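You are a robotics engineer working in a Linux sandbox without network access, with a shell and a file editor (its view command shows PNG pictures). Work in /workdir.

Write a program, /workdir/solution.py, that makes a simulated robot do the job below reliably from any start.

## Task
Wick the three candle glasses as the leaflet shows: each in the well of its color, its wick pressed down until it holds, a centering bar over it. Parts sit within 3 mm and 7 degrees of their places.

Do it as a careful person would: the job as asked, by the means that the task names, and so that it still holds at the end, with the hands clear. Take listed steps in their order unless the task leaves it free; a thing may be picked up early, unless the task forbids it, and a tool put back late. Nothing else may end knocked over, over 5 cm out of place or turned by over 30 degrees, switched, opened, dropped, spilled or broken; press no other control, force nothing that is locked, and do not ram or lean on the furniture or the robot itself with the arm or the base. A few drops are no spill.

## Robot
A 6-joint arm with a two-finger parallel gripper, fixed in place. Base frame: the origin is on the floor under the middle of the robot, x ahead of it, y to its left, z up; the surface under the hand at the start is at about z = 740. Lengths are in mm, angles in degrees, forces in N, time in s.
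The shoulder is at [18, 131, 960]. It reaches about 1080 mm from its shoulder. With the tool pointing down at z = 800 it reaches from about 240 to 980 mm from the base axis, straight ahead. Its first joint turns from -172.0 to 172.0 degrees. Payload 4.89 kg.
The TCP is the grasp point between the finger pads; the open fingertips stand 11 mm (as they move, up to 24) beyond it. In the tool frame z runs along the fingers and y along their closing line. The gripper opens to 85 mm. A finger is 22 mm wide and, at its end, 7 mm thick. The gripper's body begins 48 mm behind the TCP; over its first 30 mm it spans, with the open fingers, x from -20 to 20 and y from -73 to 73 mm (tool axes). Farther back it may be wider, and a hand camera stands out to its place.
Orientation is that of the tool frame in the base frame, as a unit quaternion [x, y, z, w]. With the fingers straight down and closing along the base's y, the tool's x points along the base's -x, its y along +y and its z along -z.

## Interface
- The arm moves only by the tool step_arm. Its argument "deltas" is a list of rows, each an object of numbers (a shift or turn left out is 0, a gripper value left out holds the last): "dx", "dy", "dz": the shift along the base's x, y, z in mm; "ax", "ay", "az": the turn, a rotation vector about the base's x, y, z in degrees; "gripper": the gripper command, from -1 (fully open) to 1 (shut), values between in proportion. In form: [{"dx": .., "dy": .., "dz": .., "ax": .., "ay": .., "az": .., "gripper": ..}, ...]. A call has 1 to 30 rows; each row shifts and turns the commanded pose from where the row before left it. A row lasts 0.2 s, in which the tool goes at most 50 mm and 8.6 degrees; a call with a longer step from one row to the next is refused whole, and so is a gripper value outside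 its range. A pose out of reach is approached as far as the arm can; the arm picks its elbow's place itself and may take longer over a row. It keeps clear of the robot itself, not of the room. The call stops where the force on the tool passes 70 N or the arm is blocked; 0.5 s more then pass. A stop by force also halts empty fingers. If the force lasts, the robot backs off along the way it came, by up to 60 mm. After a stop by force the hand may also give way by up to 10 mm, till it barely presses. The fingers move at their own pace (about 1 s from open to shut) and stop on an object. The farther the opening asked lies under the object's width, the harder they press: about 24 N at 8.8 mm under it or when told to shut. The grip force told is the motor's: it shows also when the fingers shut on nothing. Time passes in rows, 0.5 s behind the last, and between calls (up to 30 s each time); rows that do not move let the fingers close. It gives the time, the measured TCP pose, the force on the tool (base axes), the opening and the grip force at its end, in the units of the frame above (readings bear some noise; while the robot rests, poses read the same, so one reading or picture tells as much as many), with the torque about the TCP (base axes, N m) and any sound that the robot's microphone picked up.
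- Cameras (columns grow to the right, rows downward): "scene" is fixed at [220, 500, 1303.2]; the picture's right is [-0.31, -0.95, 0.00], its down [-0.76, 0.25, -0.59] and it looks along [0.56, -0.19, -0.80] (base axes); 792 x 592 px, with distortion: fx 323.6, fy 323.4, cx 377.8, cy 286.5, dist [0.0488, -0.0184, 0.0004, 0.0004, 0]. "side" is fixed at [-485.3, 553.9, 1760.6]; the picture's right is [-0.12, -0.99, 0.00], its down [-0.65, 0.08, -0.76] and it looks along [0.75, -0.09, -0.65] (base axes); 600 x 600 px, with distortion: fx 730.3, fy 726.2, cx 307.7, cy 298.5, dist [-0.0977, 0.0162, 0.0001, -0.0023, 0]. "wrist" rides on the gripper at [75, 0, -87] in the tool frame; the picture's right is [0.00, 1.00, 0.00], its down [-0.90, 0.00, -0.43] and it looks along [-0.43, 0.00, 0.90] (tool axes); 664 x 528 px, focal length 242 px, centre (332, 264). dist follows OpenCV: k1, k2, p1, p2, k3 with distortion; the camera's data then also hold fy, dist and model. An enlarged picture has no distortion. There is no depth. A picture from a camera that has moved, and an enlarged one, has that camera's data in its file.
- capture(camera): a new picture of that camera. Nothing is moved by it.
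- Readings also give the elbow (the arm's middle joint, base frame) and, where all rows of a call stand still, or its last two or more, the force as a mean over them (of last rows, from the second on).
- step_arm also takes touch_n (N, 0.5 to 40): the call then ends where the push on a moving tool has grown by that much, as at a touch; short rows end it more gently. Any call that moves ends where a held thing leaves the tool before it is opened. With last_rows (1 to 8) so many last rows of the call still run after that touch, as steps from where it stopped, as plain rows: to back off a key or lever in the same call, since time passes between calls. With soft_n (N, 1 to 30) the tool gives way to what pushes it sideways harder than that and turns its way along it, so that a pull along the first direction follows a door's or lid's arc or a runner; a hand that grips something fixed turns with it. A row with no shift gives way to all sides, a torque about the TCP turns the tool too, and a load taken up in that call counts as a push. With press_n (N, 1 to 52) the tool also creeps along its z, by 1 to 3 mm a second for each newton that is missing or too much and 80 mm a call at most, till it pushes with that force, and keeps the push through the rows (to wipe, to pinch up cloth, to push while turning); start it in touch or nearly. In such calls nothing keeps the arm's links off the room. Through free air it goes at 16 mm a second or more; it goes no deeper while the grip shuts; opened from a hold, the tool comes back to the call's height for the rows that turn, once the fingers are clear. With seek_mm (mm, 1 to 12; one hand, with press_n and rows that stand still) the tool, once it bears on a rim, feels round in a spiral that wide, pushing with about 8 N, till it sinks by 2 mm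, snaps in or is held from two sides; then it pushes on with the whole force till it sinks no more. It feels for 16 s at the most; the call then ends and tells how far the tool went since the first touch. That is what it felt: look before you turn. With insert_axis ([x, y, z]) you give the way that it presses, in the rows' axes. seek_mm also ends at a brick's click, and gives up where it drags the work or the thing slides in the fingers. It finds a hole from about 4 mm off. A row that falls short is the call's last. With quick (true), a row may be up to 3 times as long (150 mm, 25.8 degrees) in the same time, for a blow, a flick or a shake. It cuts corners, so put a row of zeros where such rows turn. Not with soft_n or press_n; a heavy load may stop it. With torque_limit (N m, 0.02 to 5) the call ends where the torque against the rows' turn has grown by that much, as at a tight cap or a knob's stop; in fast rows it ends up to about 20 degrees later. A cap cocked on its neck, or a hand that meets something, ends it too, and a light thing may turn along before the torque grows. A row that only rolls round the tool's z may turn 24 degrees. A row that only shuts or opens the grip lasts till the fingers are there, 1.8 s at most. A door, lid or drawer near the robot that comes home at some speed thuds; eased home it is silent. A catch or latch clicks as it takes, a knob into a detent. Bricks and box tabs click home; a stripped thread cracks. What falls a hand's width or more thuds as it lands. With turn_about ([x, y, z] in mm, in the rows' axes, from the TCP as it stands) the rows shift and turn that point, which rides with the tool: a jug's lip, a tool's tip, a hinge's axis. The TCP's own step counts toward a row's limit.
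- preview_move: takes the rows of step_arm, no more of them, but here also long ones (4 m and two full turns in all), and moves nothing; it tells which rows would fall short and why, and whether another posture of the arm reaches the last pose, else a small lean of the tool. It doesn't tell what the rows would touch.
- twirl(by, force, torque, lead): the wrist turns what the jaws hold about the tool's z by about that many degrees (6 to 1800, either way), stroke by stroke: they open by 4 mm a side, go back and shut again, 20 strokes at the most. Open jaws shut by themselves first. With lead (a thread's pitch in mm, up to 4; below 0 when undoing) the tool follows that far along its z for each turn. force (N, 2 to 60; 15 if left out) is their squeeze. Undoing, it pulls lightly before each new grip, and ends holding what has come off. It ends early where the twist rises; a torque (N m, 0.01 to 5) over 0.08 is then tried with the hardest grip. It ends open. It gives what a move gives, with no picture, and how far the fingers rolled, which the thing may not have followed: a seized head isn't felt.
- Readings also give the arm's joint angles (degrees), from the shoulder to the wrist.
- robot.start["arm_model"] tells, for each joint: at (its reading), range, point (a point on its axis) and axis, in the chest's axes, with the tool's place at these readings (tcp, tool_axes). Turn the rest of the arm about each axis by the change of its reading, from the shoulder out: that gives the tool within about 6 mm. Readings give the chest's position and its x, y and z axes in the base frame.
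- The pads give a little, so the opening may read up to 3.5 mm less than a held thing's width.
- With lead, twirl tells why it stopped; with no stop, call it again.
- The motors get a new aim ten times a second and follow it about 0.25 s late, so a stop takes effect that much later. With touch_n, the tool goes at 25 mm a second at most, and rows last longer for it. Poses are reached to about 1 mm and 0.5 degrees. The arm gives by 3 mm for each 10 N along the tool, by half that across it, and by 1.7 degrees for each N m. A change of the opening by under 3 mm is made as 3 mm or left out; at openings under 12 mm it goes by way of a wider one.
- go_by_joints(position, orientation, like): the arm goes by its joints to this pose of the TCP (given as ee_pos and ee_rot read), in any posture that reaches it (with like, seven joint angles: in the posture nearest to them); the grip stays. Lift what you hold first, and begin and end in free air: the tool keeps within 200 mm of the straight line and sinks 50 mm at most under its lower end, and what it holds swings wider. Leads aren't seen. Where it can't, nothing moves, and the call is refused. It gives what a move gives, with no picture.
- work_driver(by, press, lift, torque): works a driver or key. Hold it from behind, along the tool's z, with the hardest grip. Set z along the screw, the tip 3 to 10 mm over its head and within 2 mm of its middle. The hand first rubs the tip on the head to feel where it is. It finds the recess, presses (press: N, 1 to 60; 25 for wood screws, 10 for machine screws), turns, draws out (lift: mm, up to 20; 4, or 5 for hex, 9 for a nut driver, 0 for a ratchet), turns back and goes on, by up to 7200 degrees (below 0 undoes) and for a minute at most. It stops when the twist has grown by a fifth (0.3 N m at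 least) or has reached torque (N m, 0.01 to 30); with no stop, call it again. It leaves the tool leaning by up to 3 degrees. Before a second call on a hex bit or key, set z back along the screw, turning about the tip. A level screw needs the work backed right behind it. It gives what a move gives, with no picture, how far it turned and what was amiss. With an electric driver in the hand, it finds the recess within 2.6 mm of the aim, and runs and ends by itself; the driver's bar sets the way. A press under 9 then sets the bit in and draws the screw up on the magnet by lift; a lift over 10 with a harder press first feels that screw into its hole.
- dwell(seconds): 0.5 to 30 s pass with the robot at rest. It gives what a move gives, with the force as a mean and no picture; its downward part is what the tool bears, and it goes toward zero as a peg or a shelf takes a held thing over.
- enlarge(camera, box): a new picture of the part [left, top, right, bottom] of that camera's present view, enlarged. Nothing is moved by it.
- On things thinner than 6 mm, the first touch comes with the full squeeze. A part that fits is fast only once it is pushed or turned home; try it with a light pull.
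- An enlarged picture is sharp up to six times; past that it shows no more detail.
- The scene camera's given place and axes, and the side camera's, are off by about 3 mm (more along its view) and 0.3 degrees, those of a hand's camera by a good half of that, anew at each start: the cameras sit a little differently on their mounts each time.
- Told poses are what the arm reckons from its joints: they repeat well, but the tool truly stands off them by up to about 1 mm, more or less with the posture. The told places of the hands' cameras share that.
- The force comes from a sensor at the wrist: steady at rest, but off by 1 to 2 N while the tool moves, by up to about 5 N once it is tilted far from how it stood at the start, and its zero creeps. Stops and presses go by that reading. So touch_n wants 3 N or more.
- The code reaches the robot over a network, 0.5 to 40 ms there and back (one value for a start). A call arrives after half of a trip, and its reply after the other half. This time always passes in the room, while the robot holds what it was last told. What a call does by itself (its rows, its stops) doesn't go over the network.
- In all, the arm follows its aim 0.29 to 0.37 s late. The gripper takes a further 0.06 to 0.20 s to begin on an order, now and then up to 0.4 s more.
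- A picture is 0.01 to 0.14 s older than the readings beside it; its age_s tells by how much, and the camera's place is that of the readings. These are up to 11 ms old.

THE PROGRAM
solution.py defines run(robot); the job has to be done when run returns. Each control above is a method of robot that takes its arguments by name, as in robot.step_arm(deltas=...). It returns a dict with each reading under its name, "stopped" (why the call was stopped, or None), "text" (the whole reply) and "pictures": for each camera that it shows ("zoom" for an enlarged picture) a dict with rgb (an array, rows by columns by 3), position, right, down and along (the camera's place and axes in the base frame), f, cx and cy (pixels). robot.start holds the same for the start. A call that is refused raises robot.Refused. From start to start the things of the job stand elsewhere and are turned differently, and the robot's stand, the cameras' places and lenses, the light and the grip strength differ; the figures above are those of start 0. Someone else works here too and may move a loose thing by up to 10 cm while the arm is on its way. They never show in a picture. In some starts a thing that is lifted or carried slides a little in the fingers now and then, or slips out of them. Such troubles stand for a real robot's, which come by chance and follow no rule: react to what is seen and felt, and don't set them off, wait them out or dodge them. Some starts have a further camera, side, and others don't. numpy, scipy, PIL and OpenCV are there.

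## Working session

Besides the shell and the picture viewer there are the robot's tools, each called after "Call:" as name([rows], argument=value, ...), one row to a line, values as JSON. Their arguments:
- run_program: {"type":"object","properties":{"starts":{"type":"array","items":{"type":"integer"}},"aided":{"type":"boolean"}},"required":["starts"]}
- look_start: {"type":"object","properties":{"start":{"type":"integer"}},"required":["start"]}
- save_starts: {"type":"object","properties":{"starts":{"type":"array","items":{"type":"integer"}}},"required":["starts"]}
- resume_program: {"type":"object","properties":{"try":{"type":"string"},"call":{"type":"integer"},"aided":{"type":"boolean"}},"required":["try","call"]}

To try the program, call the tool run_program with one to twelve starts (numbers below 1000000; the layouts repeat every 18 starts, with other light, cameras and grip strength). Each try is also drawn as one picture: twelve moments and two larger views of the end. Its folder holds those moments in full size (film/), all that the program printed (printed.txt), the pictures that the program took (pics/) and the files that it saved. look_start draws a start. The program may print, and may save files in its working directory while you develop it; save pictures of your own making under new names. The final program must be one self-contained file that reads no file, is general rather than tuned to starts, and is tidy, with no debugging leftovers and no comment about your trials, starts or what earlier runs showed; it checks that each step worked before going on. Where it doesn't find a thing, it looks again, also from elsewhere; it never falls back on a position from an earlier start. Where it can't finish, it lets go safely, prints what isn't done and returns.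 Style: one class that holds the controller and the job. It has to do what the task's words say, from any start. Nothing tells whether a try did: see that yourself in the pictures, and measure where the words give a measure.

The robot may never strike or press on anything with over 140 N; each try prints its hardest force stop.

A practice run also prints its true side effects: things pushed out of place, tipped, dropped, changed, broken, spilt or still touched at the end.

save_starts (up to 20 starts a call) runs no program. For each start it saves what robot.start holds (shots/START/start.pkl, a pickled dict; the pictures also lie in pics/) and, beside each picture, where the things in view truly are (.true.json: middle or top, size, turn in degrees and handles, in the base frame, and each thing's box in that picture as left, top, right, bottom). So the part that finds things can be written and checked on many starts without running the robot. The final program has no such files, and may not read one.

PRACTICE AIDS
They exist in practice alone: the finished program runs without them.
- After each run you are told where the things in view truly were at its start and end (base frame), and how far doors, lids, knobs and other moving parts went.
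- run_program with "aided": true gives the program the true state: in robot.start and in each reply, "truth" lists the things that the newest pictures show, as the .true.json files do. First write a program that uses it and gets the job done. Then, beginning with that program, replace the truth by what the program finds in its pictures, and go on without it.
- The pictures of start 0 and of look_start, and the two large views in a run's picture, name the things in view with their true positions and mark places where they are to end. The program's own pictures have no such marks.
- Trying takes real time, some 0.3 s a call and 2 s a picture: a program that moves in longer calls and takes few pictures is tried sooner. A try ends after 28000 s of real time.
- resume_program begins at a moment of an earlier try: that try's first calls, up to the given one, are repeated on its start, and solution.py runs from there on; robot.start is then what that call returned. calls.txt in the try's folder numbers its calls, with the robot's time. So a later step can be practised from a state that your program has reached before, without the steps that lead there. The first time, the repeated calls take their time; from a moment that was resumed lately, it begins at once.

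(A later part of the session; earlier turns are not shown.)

```bash
cd /workdir && cat mk.sh && wc -l src/*.py dev/debug.py && cat src/p0_head.py src/p1_job.py
```

```text
#!/bin/sh
cd /workdir; cat src/p*.py > solution.py; [ "$1" = final ] || cat dev/debug.py >> solution.py; python3 -m py_compile solution.py
   66 src/p0_head.py
  360 src/p1_job.py
  116 src/p2_geom.py
  459 src/p3_see.py
  300 src/p4_move.py
   12 src/p5_boxes.py
    4 src/p9_tail.py
   65 dev/debug.py
 1382 total
"""Wick three candle glasses: glasses into their wells, wicks pressed home, centering bars on top.

Everything is found with the hand camera, which is first calibrated on the tray. Poses are 4 x 4
matrices in the base frame (mm). A thing's origin is the middle of its foot, with z along its
upright axis and x along its length.
"""
import re
from itertools import permutations, product
from types import SimpleNamespace

import cv2
import numpy as np
from scipy import ndimage
from scipy.optimize import least_squares
from scipy.spatial.transform import Rotation


class CandleWicker:
    """The arm's controller, its eyes and the job. A step that fails raises RuntimeError."""

    # Hue of each glass and of its label, in degrees, with the table's grey as white.
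    HUES = {"yellow": 51, "green": 128, "blue": -143}

    # Sizes of the parts.
    TRAY = (-150, 150, -62, 42, 22)  # x from, x to, y from, y to, height; wells lie on y = 0
    WELL_X, WELL_RADIUS, WELL_FLOOR = (-100, 0, 100), 27.6, 8
    LABEL = (-35, 35, -58, -34)
    GLASS_RADIUS, GLASS_HEIGHT, GLASS_FLOOR, GLASS_WALL = 27, 66, 6, 2.1
    STAND = (-90, 90, -25, 25, 18)
    SOCKET_X, SOCKET_RADIUS, SOCKET_FLOOR = (-60, 0, 60), 11, 6
    WICK_LENGTH, WICK_WIDTH, TAB_RADIUS = 111, 3, 10.05
    BAR = (-40, 40, -9, 9, 14)
    BAR_STEP, BAR_BOSS, BAR_HOLE, BAR_FUNNEL = 4, 22, 2.3, 4.7
    LEAFLET_HALF, LEAFLET_BACK, LEAFLET_HEIGHT = 210, 125, 268

    # The hand.
    FULL_OPENING, PALM = 85, -48
    TOOL_DOWN = np.diag([-1.0, 1.0, -1.0])
    HAND_BOXES = np.array([[(-24, -77, -82), (24, 77, -45)],  # palm (tool frame)
                           [(-44, -66, -150), (44, 66, -68)],  # gripper body
                           [(30, -29, -134), (112, 29, -68)],  # camera
                           [(-52, -52, -240), (52, 52, -136)]], float)  # flange
    JOINT_RADIUS = 58

    # Heights: of a carried thing over the table, and of the hand over a grasp when it looks.
    CARRY_HEIGHT, HOVER = 30, 60

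    def __init__(self, robot):
        self.robot = robot
        self.sounds = []
        self.note(robot.start)
        self.aim = self.tool.copy()
        self.idle_force = self.force
        self.read_arm(robot.start)
        self.table = 740.0
        self.table_outline = None
        self.mount = np.eye(4)
        self.things = []
        self.held = None
        self.wells = {}
        first = self.make_view(robot.start["pictures"]["wrist"])
        self.told_mount = np.linalg.inv(self.tool) @ first.told
        self.lens = first.lens
        self.picture_size = np.array(first.rgb.shape[1::-1])
        self.take_white(first)

    # ------------------------------------------------------------------ the job

    def run(self):
        steps = [(part, colour) for part in ("glass", "wick", "bar") for colour in self.HUES]
        try:
            self.find_layout()
            for _ in range(3):
                while steps:
                    self.install(*steps[0])
                    steps.pop(0)
                steps = self.review()
                if not steps:
                    break
        except (RuntimeError, self.robot.Refused) as trouble:
            print(f"Stopped: {trouble}.")
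        left = ", ".join(f"{colour} {part}" for part, colour in steps)
        print(f"Not done: {left}." if steps else "All three glasses are wicked.")
        self.rise_to(260)

    def install(self, part, colour):
        """Put one part in its place at the well of this colour, starting afresh after a mishap."""
        height, put = {"glass": (0, self.put_glass), "wick": (self.GLASS_FLOOR, self.put_wick),
                       "bar": (self.GLASS_HEIGHT - self.BAR_STEP, self.put_bar)}[part]
        seat = self.raised(self.wells[colour], height)
        for _ in range(10):
            try:
                thing = self.locate(colour if part == "glass" else part)
                self.pick(thing)
                put(seat)
                self.release(seat)
                if part != "wick" and not self.shows_in_place(thing):
                    raise RuntimeError("it does not show in its place")
                thing.placed, thing.astray = colour, False
                return
            except (RuntimeError, self.robot.Refused) as trouble:
                print(f"{colour} {part}: {trouble}")
                self.let_go()
        raise RuntimeError(f"the {colour} {part} could not be put in place")

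    def put_glass(self, seat):
        depth = self.TRAY[4] - self.WELL_FLOOR
        self.insert(seat, depth + 8, lambda goal: self.lower(goal, push=8) < depth - 4)

    def put_wick(self, seat):
        def press_home(goal):
            if self.lower(goal, push=3) < 10:
                room = self.apply(self.held.hold, (0, 0, self.WICK_LENGTH))[2] - self.PALM
                self.press_down(self.raised(self.tool, -room - 12), 40)
            return "snap" in self.sounds

        self.insert(seat, self.GLASS_HEIGHT - self.GLASS_FLOOR + 8, press_home)

    def put_bar(self, seat):
        wick_top = self.GLASS_FLOOR + self.WICK_LENGTH
        hover = wick_top - self.GLASS_HEIGHT + self.BAR_STEP + 8
        self.insert(seat, hover, lambda goal: self.lower(goal, push=5) < 2.5)

    def insert(self, seat, hover, goes_home):
        """Bring the held part hover mm over its seat and down; try beside that if it is not home."""
        for offset in ((0, 0), (0, 0), (2, 0), (-2, 0), (0, 2), (0, -2)):
            goal = self.carry(seat @ self.pose((*offset, 0)), hover)
            if goes_home(goal):
                return
            self.move(self.raised(self.aim, goal[2, 3] + hover - self.aim[2, 3]))
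            self.check_hold()
        raise RuntimeError("it does not go home")

    def shows_in_place(self, thing):
        """Whether a glass or bar is seen where it was put. If it is seen beside that, note it."""
        def vary(start, values):
            return start @ self.pose(values[:3], (0, 0, values[3]))

        view = self.zoom(self.apply(thing.pose, self.corners(thing.kind)))
        play = 1 if thing.kind == "bar" else 0.3
        pose, share = self.fit([view], thing.kind, thing.pose, vary, (play, play, 3, 3), (2, 1.5, 1),
                               thing.kind == "bar")
        off = pose[:3, 3] - thing.pose[:3, 3]
        return share > 0.4 and np.linalg.norm(off[:2]) < 3 and off[2] < 3

    def review(self):
        """The steps to do again because a bar no longer shows on its glass."""
        steps = []
        for bar in self.all_of("bar"):
            self.travel(self.viewpoint(bar.pose[:3, 3], 230, self.heading(bar.pose[:, 1]), 15))
            if not self.shows_in_place(bar):
                steps.append(("bar", bar.placed))
                bar.placed, bar.astray = None, True
        return steps

    # ------------------------------------------------------------------ handling

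    def pick(self, thing):
        grasp = self.plan_grasp(thing)
        self.travel(self.raised(grasp.tool, self.HOVER), grasp.opening)
        before = thing.pose
        self.measure(thing.stand or thing)
        if self.distance(before, thing.pose) > 4:
            raise RuntimeError("it has moved")
        tool = thing.pose @ np.linalg.inv(before) @ grasp.tool
        self.settle(self.raised(tool, self.HOVER - 5))
        thing.astray = True
        if self.move(tool, touch_n=5):
            self.settle(tool)
        elif self.distance(self.tool, tool) > 4:
            raise RuntimeError("the fingers met something")
        self.grip(0)
        if abs(self.opening - grasp.width) > min(4.5, grasp.width / 2):
            raise RuntimeError("the fingers did not close on it")
        thing.hold = np.linalg.inv(self.tool) @ thing.pose
        thing.hold[1, 3] -= self.apply(thing.hold, self.middle(thing.kind))[1]
        thing.stand, thing.width = None, self.opening
        self.forget(thing)
        self.held = thing
        self.move(self.raised(self.aim, self.CARRY_HEIGHT))
        if self.tilt(thing.pose) > 20 or thing.width > 60:
            raise RuntimeError("it has to be set down straight and taken anew")
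        self.check_hold()

    def check_hold(self, look=True):
        """Make sure that the thing is still held, and see how. Gives how far its foot has slid."""
        thing = self.held
        if self.opening < thing.width - min(5, thing.width / 2):
            thing.pose = self.pose((*(self.tool @ thing.hold)[:2, 3], self.table))
            self.things.append(thing)
            self.held = None
            raise RuntimeError("it slipped out of the fingers")
        before = thing.hold
        if look:
            thing.hold = self.find_hold(thing)
        return self.distance(before, thing.hold)

    def carry(self, seat, hover, parking=False):
        """Bring the held thing to hover mm over a seat. Gives the tool's pose that would seat it."""
        for _ in range(10):
            goal = self.plan_placing(seat, parking)
            for leg in self.route(self.raised(goal, hover)):
                arrived = self.move(*leg, touch_n=4)
                if self.check_hold(not parking) > 3 or not arrived:
                    break
            else:
                goal = self.plan_placing(seat, parking, like=goal)
                self.settle(self.raised(goal, hover - 2))
                return goal
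        raise RuntimeError("it could not be carried to its place")

    def lower(self, goal, push):
        """Lower the held thing until it bears this push. Gives how far over goal that is."""
        self.sounds.clear()
        self.idle_force = self.force
        self.press_down(self.raised(goal, -6), push)
        return self.tool[2, 3] - goal[2, 3]

    def release(self, pose):
        """Open the fingers round the held thing, which then rests at pose, and rise clear of it."""
        thing, self.held = self.held, None
        self.move(self.raised(self.aim, max(self.tool[2, 3] - self.aim[2, 3], 0)))
        self.grip(self.opening + 11)
        thing.pose = pose
        self.things.append(thing)
        self.move(self.raised(self.aim, 80))

    def let_go(self):
        """Set whatever is held on a free spot, as upright as it can be; raise the open hand."""
        for seat in self.parking_seats() if self.held else ():
            try:
                self.lower(self.carry(seat, 25, parking=True), push=3)
                break
            except RuntimeError:
                if not self.held:
                    break
        if self.held:
            self.lower(self.raised(self.tool, self.table - self.lowest(self.tool, self.held)), push=3)
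            self.release(self.tool @ self.held.hold)
        elif self.tool[2, 3] < self.table + 170:
            self.grip(self.opening + 11)
        self.rise_to(170)

    def rise_to(self, height):
        self.move(self.raised(self.aim, max(self.table + height - self.aim[2, 3], 0)))

    # ------------------------------------------------------------------ where things are

    def all_of(self, kind):
        return [thing for thing in self.things if thing.kind == kind]

    def add(self, kind, pose, stand=None):
        """Note a thing. It is placed at a colour's well; astray, it may lie any way round."""
        thing = SimpleNamespace(kind=kind, pose=pose, stand=stand, placed=None, astray=False)
        self.things.append(thing)
        if kind == "stand":
            for x in self.SOCKET_X:
                self.add("wick", pose @ self.pose((x, 0, self.SOCKET_FLOOR)), thing)
        return thing

    def forget(self, thing):
        self.things = [other for other in self.things if other is not thing]

    def shift(self, thing, pose):
        """Note a thing's new pose. The stand takes its wicks along."""
        if thing.kind in ("stand", "bar") and pose[:3, 0] @ thing.pose[:3, 0] < 0:
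            pose = pose @ self.pose(turn=(0, 0, 180))
        for wick in self.things:
            if wick.stand is thing:
                wick.pose = pose @ np.linalg.inv(thing.pose) @ wick.pose
        thing.pose = pose

    def overview(self, azimuth, radius=540):
        """A view over the table from high up, in this direction from the arm's base."""
        toward = np.array([np.cos(np.radians(azimuth)), np.sin(np.radians(azimuth))])
        self.travel(self.tool_pose((*(self.base + radius * toward), self.table + 440), azimuth, 12),
                    self.FULL_OPENING)
        return self.capture()

    def survey(self, spread=26, radius=540):
        middle = self.heading(self.tray.pose[:2, 3] - self.base)
        return [self.overview(middle + turn, radius) for turn in (-spread, 0, spread)]

    def find_layout(self):
        self.find_tray()
        views = self.survey()
        self.outline_table(views)
        self.find_leaflet(views)
        self.update(views, self.tray.pose, 650)
        views += self.calibrate()
        self.read_labels(views[-2:])
        self.update(views, self.tray.pose, 650)

    def find_tray(self):
        start = self.heading(self.tool[:2, 3] - self.base)
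        self.move(self.raised(self.tool, max(self.table + 400 - self.tool[2, 3], 0)))
        for turn in (0, 25, -25, 50, -50, 75, -75):
            view = self.overview(start + turn)
            for _, pose in self.search([view], "tray", self.tool, 650):
                pose, share = self.fit_on_table([view], "tray", pose, (12, 8, 5, 3, 2))
                if share > 0.4:
                    self.tray = self.add("tray", pose)
                    return
        raise RuntimeError("the tray was not found")

    def find_leaflet(self, views):
        fits = [self.fit_on_table(views, "leaflet", pose, (16, 10, 6, 3))
                for _, pose in self.search(views, "leaflet", self.tray.pose, 600)]
        if fits:
            self.add("leaflet", max(fits, key=lambda fit: fit[1])[0])

    def calibrate(self):
        """Find the camera's true mounting and the tray's pose from close views from several sides.

        Gives two wide views taken on the way.
        """
        top = self.apply(self.tray.pose, self.rectangle(*self.TRAY))
        across = self.heading(self.tray.pose[:, 1])
        close, wide = [], []
        for turn, lean in ((0, 25), (75, 0), (0, 0), (-75, 0), (-160, -15)):
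            self.travel(self.viewpoint(top.mean(0), 270, across + turn, lean))
            close.append(self.zoom(top))
            if abs(turn) == 75:
                wide.append(self.capture())

        def vary(start, values):
            self.mount = self.pose(values[4:7], values[7:])
            return start @ self.pose(values[:3], (0, 0, values[3]))

        spreads = (10, 10, 3, 10, 3, 3, 5, 0.3, 0.3, 0.3)
        pose, share = self.fit(close, "tray", self.tray.pose, vary, spreads, (8, 5, 3, 1.5, 1, 1))
        if share < 0.6:
            raise RuntimeError("the tray could not be measured")
        self.tray.pose, self.table = pose, pose[2, 3]
        return wide

    def read_labels(self, views):
        """Give each well the colour of its label."""
        x0, x1, y0, y1 = self.LABEL
        patch = np.mgrid[x0 + 3:x1 - 2:2, y0 + 2:y1 - 1:2, self.TRAY[4]:self.TRAY[4] + 1]

        def match(x, colour):
            label = self.apply(self.tray.pose, patch.reshape(3, -1).T + (x, 0, 0))
            return sum(self.sample(self.colours(view)[colour], self.project(view, label)).mean()
                       for view in views)

        order = max(permutations(self.WELL_X), key=lambda xs: sum(map(match, xs, self.HUES)))
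        if sorted(map(match, order, self.HUES))[1] < 0.3:
            raise RuntimeError("the labels of the wells could not be told apart")
        for colour, x in zip(self.HUES, order):
            self.wells[colour] = self.tray.pose @ self.pose((x, 0, self.WELL_FLOOR))

    def update(self, views, centre, radius):
        """Bring the loose things near centre up to date. Gives those that the views show."""
        shown = []
        for kind in ("stand", *self.HUES, "bar"):
            known = [thing for thing in self.all_of(kind) if not thing.placed]
            count = (len(self.WELL_X) if kind == "bar" else 1) - len(self.all_of(kind)) + len(known)
            if not count:
                continue
            found = []
            for score, pose in self.search(views, kind, centre, radius, count + 2):
                pose, share = self.fit_on_table(views, kind, pose, (10, 6, 3, 2))
                if share > 0.4:
                    found.append((score * share, pose))
            found = [pose for _, pose in sorted(found, key=lambda item: -item[0])[:count]]
            found.sort(key=lambda pose: min((self.distance(pose, t.pose) for t in known), default=0))
            for pose in found:
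                old = min(known, key=lambda thing: self.distance(pose, thing.pose), default=None)
                room = len(self.all_of(kind)) < (len(self.WELL_X) if kind == "bar" else 1)
                if old is None or (room and self.distance(pose, old.pose) > 20):
                    shown.append(self.add(kind, pose))
                elif len(views) > 1 or self.distance(pose, old.pose) < 150:
                    self.shift(old, pose)
                    known = [thing for thing in known if thing is not old]
                    shown.append(old)
        return shown

    def locate(self, kind):
        """A loose part of this kind, just seen from close by. One that is astray comes first."""
        for turn, spread, radius in ((0, 26, 540), (70, 16, 680), (-70, 40, 600), (140, 30, 520)):
            views = []
            loose = [thing for thing in self.all_of(kind) if not thing.placed]
            if loose:
                first = min(loose, key=lambda t: (not t.astray, self.distance(t.pose, self.tray.pose)))
                pose = first.pose
                yaw = self.heading(pose[:2, 3] - self.base) + turn
                self.travel(self.viewpoint(pose[:3, 3], 300, yaw), self.FULL_OPENING)
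                views.append(self.capture())
                shown = self.update(views, pose, 250)
                if first.astray and self.recover(first, yaw - turn / 2):
                    return first
                loose = [thing for thing in self.all_of(kind) if not thing.astray
                         and any((thing.stand or thing) is other for other in shown)]
                if loose:
                    return min(loose, key=lambda thing: self.distance(thing.pose, pose))
            self.update(views + self.survey(spread, radius), self.tray.pose, 650)
        raise RuntimeError("it was not found")

    def recover(self, thing, yaw):
        """Look for a part from three sides, widely and then closely. True if it was found."""
        pose = thing.pose
        for radius, distance, least in ((170, 320, 0.4), (70, 250, 0.45)):
            centre = self.apply(pose, self.middle(thing.kind))
            space = np.vstack([self.circle(radius, z, corners=8) + (*centre[:2], 0) for z in
                               (self.table, self.apply(pose, self.corners(thing.kind))[:, 2].max())])
            views = []
            for turn in (-100, 0, 100):
                self.travel(self.viewpoint(centre, distance, yaw + turn, 20), self.FULL_OPENING)
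                views.append(self.zoom(space, 0))
            pose, share = self.find_in_space(views, thing, pose, radius)
            if share < least:
                return False
        thing.pose, thing.stand = pose, None
        return True

    def measure(self, thing):
        """Take a thing's exact pose from an enlarged view."""
        view = self.zoom(self.apply(thing.pose, self.corners(thing.kind)))
        pose = thing.pose
        if not thing.astray:
            pose, _ = self.fit_on_table([view], thing.kind, pose, (6, 3))
        pose, share = self.fit_on_table([view], thing.kind, pose, (2, 1.5, 1), thing.kind not in self.HUES)
        if share < 0.45:
            raise RuntimeError("it is not where it was")
        self.shift(thing, pose)
```

```bash
cd /workdir && cat src/p2_geom.py src/p4_move.py
```

```text
    # ------------------------------------------------------------------ geometry

    @staticmethod
    def pose(position=(0, 0, 0), turn=(0, 0, 0)):
        """A pose from a position and a rotation (a matrix, or a rotation vector in degrees)."""
        pose = np.eye(4)
        is_matrix = np.ndim(turn) == 2
        pose[:3, :3] = turn if is_matrix else Rotation.from_rotvec(turn, degrees=True).as_matrix()
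        pose[:3, 3] = position
        return pose

    @staticmethod
    def apply(pose, points):
        return np.asarray(points, float) @ pose[:3, :3].T + pose[:3, 3]

    @staticmethod
    def turn_between(start, end):
        """Rotation vector (base axes, degrees) that takes one pose's axes to another's."""
        return Rotation.from_matrix(end[:3, :3] @ start[:3, :3].T).as_rotvec(degrees=True)

    @staticmethod
    def heading(vector):
        return np.degrees(np.arctan2(vector[1], vector[0]))

    @staticmethod
    def wrap(angle):
        return (angle + 180) % 360 - 180

    @staticmethod
    def distance(a, b):
        return np.linalg.norm(a[:3, 3] - b[:3, 3])

    @staticmethod
    def tilt(pose):
        return np.degrees(np.arccos(np.clip(pose[2, 2], -1, 1)))

    def raised(self, pose, height):
        return self.pose((0, 0, height)) @ pose

    def turned(self, pose, turn):
        """The pose turned about its own origin by a rotation vector in the base axes."""
        return self.pose(pose[:3, 3], self.pose(turn=turn)[:3, :3] @ pose[:3, :3])

    def tool_pose(self, position, yaw, lean=0.0, roll=0.0):
        """Fingers down, the camera looking toward yaw; lean tips the fingers that way."""
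        tilt = Rotation.from_euler("ZYX", [yaw, -lean, roll], degrees=True).as_matrix()
        return self.pose(position, tilt @ self.TOOL_DOWN)

    @staticmethod
    def circle(radius, z, x=0.0, corners=48):
        angle = np.linspace(0, 2 * np.pi, corners, endpoint=False)
        return np.c_[x + radius * np.cos(angle), radius * np.sin(angle), np.full(corners, z)]

    @staticmethod
    def rectangle(x0, x1, y0, y1, z):
        return np.array([[x0, y0, z], [x1, y0, z], [x1, y1, z], [x0, y1, z]], float)

    def corners(self, kind):
        """Points, in the thing's own frame, whose convex hull is its outline."""
        if kind in self.HUES:
            rings = ((self.GLASS_RADIUS - 2, 0), (self.GLASS_RADIUS, 2),
                     (self.GLASS_RADIUS, self.GLASS_HEIGHT - 1.2),
                     (self.GLASS_RADIUS - 1, self.GLASS_HEIGHT))
            return np.vstack([self.circle(radius, z) for radius, z in rings])
        if kind == "wick":
            return np.vstack([self.circle(self.TAB_RADIUS, 0, corners=24), (0, 0, self.WICK_LENGTH)])
        if kind == "leaflet":
            half, back, top = self.LEAFLET_HALF, self.LEAFLET_BACK, self.LEAFLET_HEIGHT
            return np.array([[-half, 0, 0], [half, 0, 0], [half, back, top], [-half, back, top]])
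        *sides, top = {"tray": self.TRAY, "stand": self.STAND, "bar": self.BAR}[kind]
        foot = self.BAR_STEP if kind == "bar" else 0
        return np.vstack([self.rectangle(*sides, foot), self.rectangle(*sides, top)])

    def bar_faces(self):
        """The bar's outlines face by face, each with the face's outward direction."""
        _, end, _, side, top = self.BAR
        step, boss = self.BAR_STEP, self.BAR_BOSS
        half = np.array([(boss - 1, 0), (boss - 1, step), (end, step), (end, top)])
        profile = np.insert(np.vstack([half, half[::-1] * (-1, 1)]), 1, side, 1)
        tip = np.array([(end, y, z) for y, z in ((side, step), (side, top), (-side, top), (-side, step))])
        faces = [((0, 0, 1), self.rectangle(*self.BAR)),
                 ((0, 0, 1), self.circle(self.BAR_HOLE, top, corners=12)),
                 ((0, 0, -1), self.circle(self.BAR_FUNNEL, 0, corners=16)),
                 ((0, 0, -1), self.rectangle(-boss, boss, -side, side, 0))]
        for sign in (1, -1):
            faces += [((0, sign, 0), profile * (1, sign, 1)), ((sign, 0, 0), tip * (sign, 1, 1)),
                      ((0, 0, -1), self.rectangle(sign * boss, sign * end, -side, side, step))]
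        return faces

    def middle(self, kind):
        """The middle of a glass, wick or bar, in its own frame."""
        return np.array([0, 0, self.corners(kind)[:, 2].max() / 2])

    def lowest(self, tool, load):
        """The height of a held thing's lowest point at this pose of the tool."""
        return self.apply(tool @ load.hold, self.surface(load.kind))[:, 2].min()

    def surface(self, kind):
        """Points spread over the thing, in its own frame, to keep the hand clear of."""
        if kind in self.HUES:
            levels = np.linspace(0, self.GLASS_HEIGHT, 7)
            return np.vstack([self.circle(self.GLASS_RADIUS, z, corners=24) for z in levels])
        if kind == "wick":
            stem = np.linspace((0, 0, 0), (0, 0, self.WICK_LENGTH), 16)
            return np.vstack([stem, self.corners(kind)])
        if kind == "leaflet":
            half, back, top = self.LEAFLET_HALF, self.LEAFLET_BACK, self.LEAFLET_HEIGHT
            x, s = (a.ravel() for a in np.meshgrid(np.linspace(-half, half, 25),
                                                   np.linspace(-1, 1, 41)))
            return np.c_[x, back * (1 + s), top * (1 - abs(s))]
        x0, x1, y0, y1, top = {"tray": self.TRAY, "stand": self.STAND, "bar": self.BAR}[kind]
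        x, y, z = np.meshgrid(np.linspace(x0, x1, int(x1 - x0) // 8 + 1),
                              np.linspace(y0, y1, int(y1 - y0) // 8 + 1), (0, top))
        shell = (z == top) | (kind == "bar")
        return np.c_[x[shell], y[shell], z[shell]]

    # ------------------------------------------------------------------ planning

    def pinches(self, thing):
        """Ways to pinch a part: cost, point and closing direction in its own frame, and width."""
        if thing.kind == "bar":
            _, end, _, side, top = self.BAR
            ways = [(abs(x) / 12, x, (0, 1, 0), 2 * side) for x in (0, -12, 12, -24, 24, -32, 32)]
            ways += [(12, 0, (1, 0, 0), 2 * end), (12, 0, (0, 0, 1), top)]
            return [(cost, (x, 0, top / 2), sign * np.array(closing), width)
                    for cost, x, closing, width in ways for sign in (1, -1)]
        if thing.kind == "wick":
            width, top = self.WICK_WIDTH, self.WICK_LENGTH
            depths = (45,) if self.tilt(thing.pose) > 60 else (20, 4)
        else:
            width, top, depths = 2 * self.GLASS_RADIUS, self.GLASS_HEIGHT, (18,)
        return [(3 * rank, (0, 0, top - depth), closing, width)
                for rank, depth in enumerate(depths) for closing in self.circle(1, 0, corners=36)]

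    def plan_grasp(self, thing):
        """The grasp that is in reach, keeps clear of the others and lets the part be set upright."""
        floor = self.apply(thing.pose, self.surface(thing.kind))[:, 2].min()
        options = []
        for cost, point, closing, width in self.pinches(thing):
            closing = thing.pose[:3, :3] @ closing
            if abs(closing[2]) > (0.1 if self.tilt(thing.pose) > 60 and width < 5 else 0.5):
                continue
            tip = self.finger_reach(width)
            for lean in range(-60, 41, 5):
                tool = self.tool_pose((0, 0, 0), self.heading(closing) - 90, lean,
                                      np.degrees(np.arcsin(closing[2])))
                tool[:3, 3] = self.apply(thing.pose, point)
                tool[:3, 3] -= (tip - 1.5) * tool[:3, 2] if thing.kind == "bar" else 0
                corner = self.apply(tool, self.rectangle(-11.5, 11.5, 0, 0, tip))[:, 2].min()
                tool[2, 3] += max(floor + 2 - corner, 0)
                up = thing.pose[:3, 2] @ tool[:3, :3]
                later = np.degrees(np.arctan2(-up[0], -up[2]))
                if width > 60 and abs(later) > 100:  # turned over, a bar goes by way of its side
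                    later -= 90 * np.sign(later)
                useless = abs(up[1]) > 0.5 or not -62 < later < 38
                effort = cost + (abs(lean) + abs(later)) / 10 + 10 * abs(closing[2]) + 40 * useless
                for tight, spare in enumerate((14, 7) if thing.kind == "bar" else (20, 10)):
                    options.append((effort + tight, tool, min(width + spare, self.FULL_OPENING), width))
        best = self.choose(options, self.obstacles(thing))
        if best is None:
            raise RuntimeError("it cannot be reached")
        return SimpleNamespace(tool=best[1], opening=best[2], width=best[3])

    def plan_placing(self, seat, parking, like=None):
        """The tool pose that puts the held thing on a seat; with like, the one nearest to that."""
        turns = (0, 180) if self.held.kind == "bar" and not parking else range(0, 360, 5)
        tools = [self.turned(seat, (0, 0, turn)) @ np.linalg.inv(self.held.hold) for turn in turns]
        if like is not None:
            return min(tools, key=lambda tool: np.linalg.norm(self.turn_between(like, tool)))
        beneath = [thing for thing in self.things
                   if thing.placed and np.linalg.norm(thing.pose[:2, 3] - seat[:2, 3]) < 10]
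        opening = min(self.opening + 11, self.FULL_OPENING)
        options = [(np.linalg.norm(self.turn_between(self.tool, tool)) / 200, tool, opening)
                   for tool in tools]
        best = self.choose(options, self.obstacles(*beneath))
        if best is None:
            raise RuntimeError("its place cannot be reached with this hold")
        return best[1]

    def parking_seats(self):
        """Poses on a free spot for the held thing: upright, a bar on its side, or as it hangs."""
        kind, now = self.held.kind, self.tool @ self.held.hold
        others = self.obstacles()[::5, :2]

        def cost(spot):
            crowded = max(170 - np.linalg.norm(others - spot, axis=1).min(), 0)
            awkward = max(abs(np.linalg.norm(spot - self.base) - 560) - 100, 0)
            near_edge = max(130 - self.inside_table(spot), 0)
            return np.linalg.norm(spot - now[:2, 3]) + 6 * (crowded + awkward + near_edge)

        spot = min(np.mgrid[-600:601:30, -600:601:30].reshape(2, -1).T + self.tray.pose[:2, 3], key=cost)
        rests = [self.pose(turn=(turn, 0, 0)) for turn in ((0, 90, -90) if kind == "bar" else (0,))]
        rests.append(self.pose(turn=now[:3, :3]))
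        return [self.pose((*spot, self.table + 3 - self.apply(rest, self.surface(kind))[:, 2].min())) @ rest
                for rest in rests]

    def viewpoint(self, point, distance, yaw, lean=0):
        """A tool pose from which the point shows, clear of the fingers, at about that distance."""
        options = []
        for turn, tip, farther in product(range(-180, 180, 15), range(-30, 46, 5), (0, 60, 120)):
            tool = self.tool_pose((0, 0, 0), yaw + turn, tip)
            sight = self.told_mount[:3, 3] + (distance + farther) * np.array([-0.14, 0, 0.99])
            tool[:3, 3] = point - tool[:3, :3] @ sight
            options.append((abs(turn) / 15 + abs(tip - lean) / 10 + farther / 30, tool,
                            self.FULL_OPENING))
        best = self.choose(options, self.obstacles(), margins=(25, 15), lift=0)
        if best is None:
            raise RuntimeError("there is no free place to look from")
        return best[1]

    def choose(self, options, obstacles, margins=(10, 7, 4, 1.5), lift=80):
        """Of (cost, tool pose, opening, ...), the cheapest that the hand can come down to."""
        best, best_cost = None, np.inf
        for option in sorted(options, key=lambda option: option[0]):
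            cost, tool, opening = option[:3]
            if cost >= best_cost:
                break
            arm = self.posture(tool)
            spare = min(arm.spare, self.posture(self.raised(tool, lift)).spare)
            if spare < 0 or abs(arm.roll) > 165 or self.tilt(tool) < 115:
                continue
            cost += abs(arm.roll) / 120 if lift else 0
            for margin in margins:
                total = cost + 6 * (1 - margin / margins[0])
                if total >= best_cost:
                    break
                if self.headroom(tool, opening, obstacles, margin) <= 0:
                    best, best_cost = option, total
        return best

    def obstacles(self, *ignored):
        clouds = [self.apply(thing.pose, self.surface(thing.kind)) for thing in self.things
                  if not any(thing is other for other in ignored)]
        return np.vstack(clouds + [np.zeros((0, 3))])

    def headroom(self, tool, opening, obstacles, margin, load=None):
        """How far hand, wrist and load must rise from a pose to be over the table and obstacles."""
        joints = self.posture(tool).joints
        parts = [(tool, np.concatenate([self.finger_boxes(opening), self.HAND_BOXES])),
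                 (np.eye(4), joints[:, None] + [[-self.JOINT_RADIUS], [self.JOINT_RADIUS]])]
        if load:
            points = self.surface(load.kind)
            parts.append((tool @ load.hold, np.array([[points.min(0), points.max(0)]])))
        rise = -np.inf
        for frame, boxes in parts:
            up = frame[2, :3] + 1e-9
            rise = max(rise, self.table + 1 - frame[2, 3] - (boxes * up).min(1).sum(1).min())
            local = self.apply(np.linalg.inv(frame), obstacles)
            for boxes in (np.array([[boxes.min((0, 1)), boxes.max((0, 1))]]), boxes):
                ends = (local[:, None, None] - boxes - [[-margin], [margin]]) / up
                enter, leave = ends.min(2).max(2), ends.max(2).min(2)
                local = local[(enter < leave).any(1)]
            rise = max(rise, leave[enter < leave].max(initial=-np.inf))
        return rise

    def read_arm(self, start):
        """Take the arm's link lengths from its model."""
        model = start["arm_model"]
        points = np.array(model["point"]) + start["chest position"]
        axes = np.array(model["axis"])
        self.base, self.shoulder_height = points[0, :2], points[1, 2]
        self.links = [np.linalg.norm(np.cross(points[b] - points[a], axes[1]))
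                      for a, b in ((1, 3), (3, 4))]
        self.side_offset = (points[5] - points[0]) @ axes[1]
        self.wrist_offset = abs((points[6] - points[5]) @ axes[5])
        self.tool_length = abs((model["tcp"] - np.array(model["point"][5])) @ axes[6])

    def posture(self, tool):
        """For a tool pose: the first and last joint's angles, the reach to spare, the wrist's joints."""
        along = tool[:3, 2]
        wrist = tool[:3, 3] - self.tool_length * along
        out = wrist[:2] - self.base
        swing = np.arctan2(out[1], out[0]) - np.arcsin(
            self.side_offset / max(np.linalg.norm(out), self.side_offset))
        side = np.array([-np.sin(swing), np.cos(swing), 0])
        ahead = np.cross(along, side)
        ahead /= np.linalg.norm(ahead)
        bend = wrist - self.wrist_offset * ahead
        forearm = bend - self.side_offset * side
        stretch = np.linalg.norm(forearm - (*self.base, self.shoulder_height))
        roll = np.degrees(np.arctan2(np.cross(ahead, -tool[:3, 0]) @ along, ahead @ -tool[:3, 0]))
        return SimpleNamespace(swing=np.degrees(swing), roll=roll,
                               spare=min(0.988 * sum(self.links) - stretch, stretch - 220),
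                               joints=np.array([wrist, bend, forearm]))

    def track(self, goal, bow, spacing):
        """Poses from here to goal along a line that is bowed to one side and kept within reach."""
        start = self.aim
        arms = self.posture(start), self.posture(goal)
        twist = arms[1].swing - arms[0].swing - (arms[1].roll - arms[0].roll)
        rest = self.turn_between(self.turned(start, (0, 0, twist)), goal)
        rest = self.pose(turn=(0, 0, -twist))[:3, :3] @ rest
        way = goal[:3, 3] - start[:3, 3]
        aside = bow * np.cross(way, (0, 0, 1))
        steps = max(np.linalg.norm(way[:2]) * (1 + abs(bow)) / spacing, abs(twist) / 8,
                    np.linalg.norm(rest) / 5)
        poses = [self.pose(share * way + np.sin(np.pi * share) * aside)
                 @ self.turned(self.turned(start, share * rest), (0, 0, share * twist))
                 for share in np.linspace(0, 1, int(steps) + 2)]
        for pose in poses[1:-1]:
            for _ in range(30):
                out = pose[:2, 3] - self.base
                short = -self.posture(pose).spare
                if short <= 3:
                    break
                inward = 1 if np.linalg.norm(out) > 600 else -1
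                pose[:2, 3] -= inward * out / np.linalg.norm(out) * min(short, 20)
        return poses

    def route(self, goal, opening=0):
        """The lowest way to goal over everything seen, in short legs.

        A load is carried low and over the table; the empty hand passes high over all parts.
        """
        obstacles, widest, load = self.obstacles(), max(self.opening, opening), self.held
        margin, spacing = (8, 16) if load else (20, 35)
        best_cost = np.inf
        for bow in (0, 0.15, -0.15, 0.3, -0.3, 0.5, -0.5, 0.8, -0.8):
            poses = self.track(goal, bow, spacing)
            places = np.array([pose[:3, 3] for pose in poses])
            steps = np.linalg.norm(np.diff(places[:, :2], axis=0), axis=1)
            if steps.sum() >= best_cost:
                break
            gone = np.r_[0, steps.cumsum()]
            levels = []
            for pose, near in zip(poses, np.minimum(gone, gone[-1] - gone)):
                rise = self.headroom(pose, widest, obstacles, min(margin, 3 + near / 4), load)
                if load:
                    rise = max(rise, self.table + self.CARRY_HEIGHT - self.lowest(pose, load))
                else:
                    rise = max(rise, 0, self.table + 160 - pose[2, 3])
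                levels.append(pose[2, 3] + rise)
            levels = np.maximum(levels[:-1], levels[1:])
            cost = (steps * (1 + (levels - min(levels.min(), places[:, 2].min())) / 25)).sum()
            if load:
                cost += 100 * sum(self.inside_table(place) < 40 for place in places)
            if cost < best_cost:
                best_cost, best = cost, (poses, levels)
        legs, last = [[]], self.aim
        for start, end, level in zip(best[0], best[0][1:], best[1]):
            for pose in (start, end):
                legs[-1].append(self.raised(pose, level - pose[2, 3]))
                if self.distance(last, legs[-1][-1]) > 26:
                    last = legs[-1][-1]
                    legs.append([])
        legs[-1].append(goal)
        return legs

    def travel(self, goal, opening=None):
        """Take the empty hand to a pose."""
        poses = [pose for leg in self.route(goal, opening or 0) for pose in leg]
        if not self.move(*poses, opening=opening):
            raise RuntimeError("the arm was stopped on its way")

    # ------------------------------------------------------------------ moving

    def note(self, reply):
        self.tool = self.pose(reply["ee_pos"], Rotation.from_quat(reply["ee_rot"]).as_matrix())
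        self.opening = float(np.clip(reply["gripper_width"], 0, self.FULL_OPENING))
        self.force = np.array(reply.get("mean force", reply["ft_force"]), float)
        for line in reply["text"].splitlines():
            if line.startswith("heard"):
                self.sounds += re.findall("[a-z]+", line)[1:]

    def move(self, *poses, opening=None, pace=45, **options):
        """Go through the poses in straight rows of at most pace mm. False if stopped before."""
        rows = []
        for pose in poses:
            shift, turn = pose[:3, 3] - self.aim[:3, 3], self.turn_between(self.aim, pose)
            count = int(np.ceil(max(np.linalg.norm(shift) / pace, np.linalg.norm(turn) / 8) - 1e-6))
            row = map(float, np.r_[shift, turn] / max(count, 1))
            rows += [dict(zip(("dx", "dy", "dz", "ax", "ay", "az"), row))] * count
            self.aim = pose.copy()
        rows += [{"dz": 0.0}, {"dz": 0.0}]
        if opening is not None:
            rows[0] = {**rows[0], "gripper": self.grip_command(opening)}
        for first in range(0, len(rows), 30):
            reply = self.robot.step_arm(deltas=rows[first:first + 30], **options)
            self.note(reply)
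            if reply["stopped"] or "out of reach" in reply["text"]:
                self.aim = self.tool.copy()
                return False
        return True

    def settle(self, goal):
        """Go to a pose in free air and take out what the arm misses it by."""
        self.move(goal)
        for _ in range(3):
            miss = goal[:3, 3] - self.tool[:3, 3]
            if np.linalg.norm(miss) < 0.6:
                break
            self.move(self.pose(0.7 * miss) @ self.aim)
        self.aim = goal.copy()

    def press_down(self, goal, push):
        """Go down toward goal, giving way sideways, until the load bears this push or snaps home."""
        free_steps = 2
        for _ in range(40):
            above, load = self.tool[2, 3] - goal[2, 3], self.force - self.idle_force
            if load[2] > push or above < 1 or "snap" in self.sounds:
                return
            free_steps = free_steps + 1 if load[2] < 2 else 0
            if free_steps < 3:
                aside = 0.1 * load[:2] * (np.linalg.norm(load[:2]) > 1.5)
                self.move(self.pose((*aside, -1.5)) @ self.aim)
            else:
                depth, pace = (above - 16, 3) if above > 26 else (above, 1.5)
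                if not self.move(self.raised(self.aim, -depth), pace=pace, touch_n=3):
                    free_steps = -1

    def grip_command(self, opening):
        return float(np.clip(1 - 2 * opening / self.FULL_OPENING, -1, 1))

    def grip(self, opening):
        self.note(self.robot.step_arm(deltas=[{"gripper": self.grip_command(opening)}]))
```

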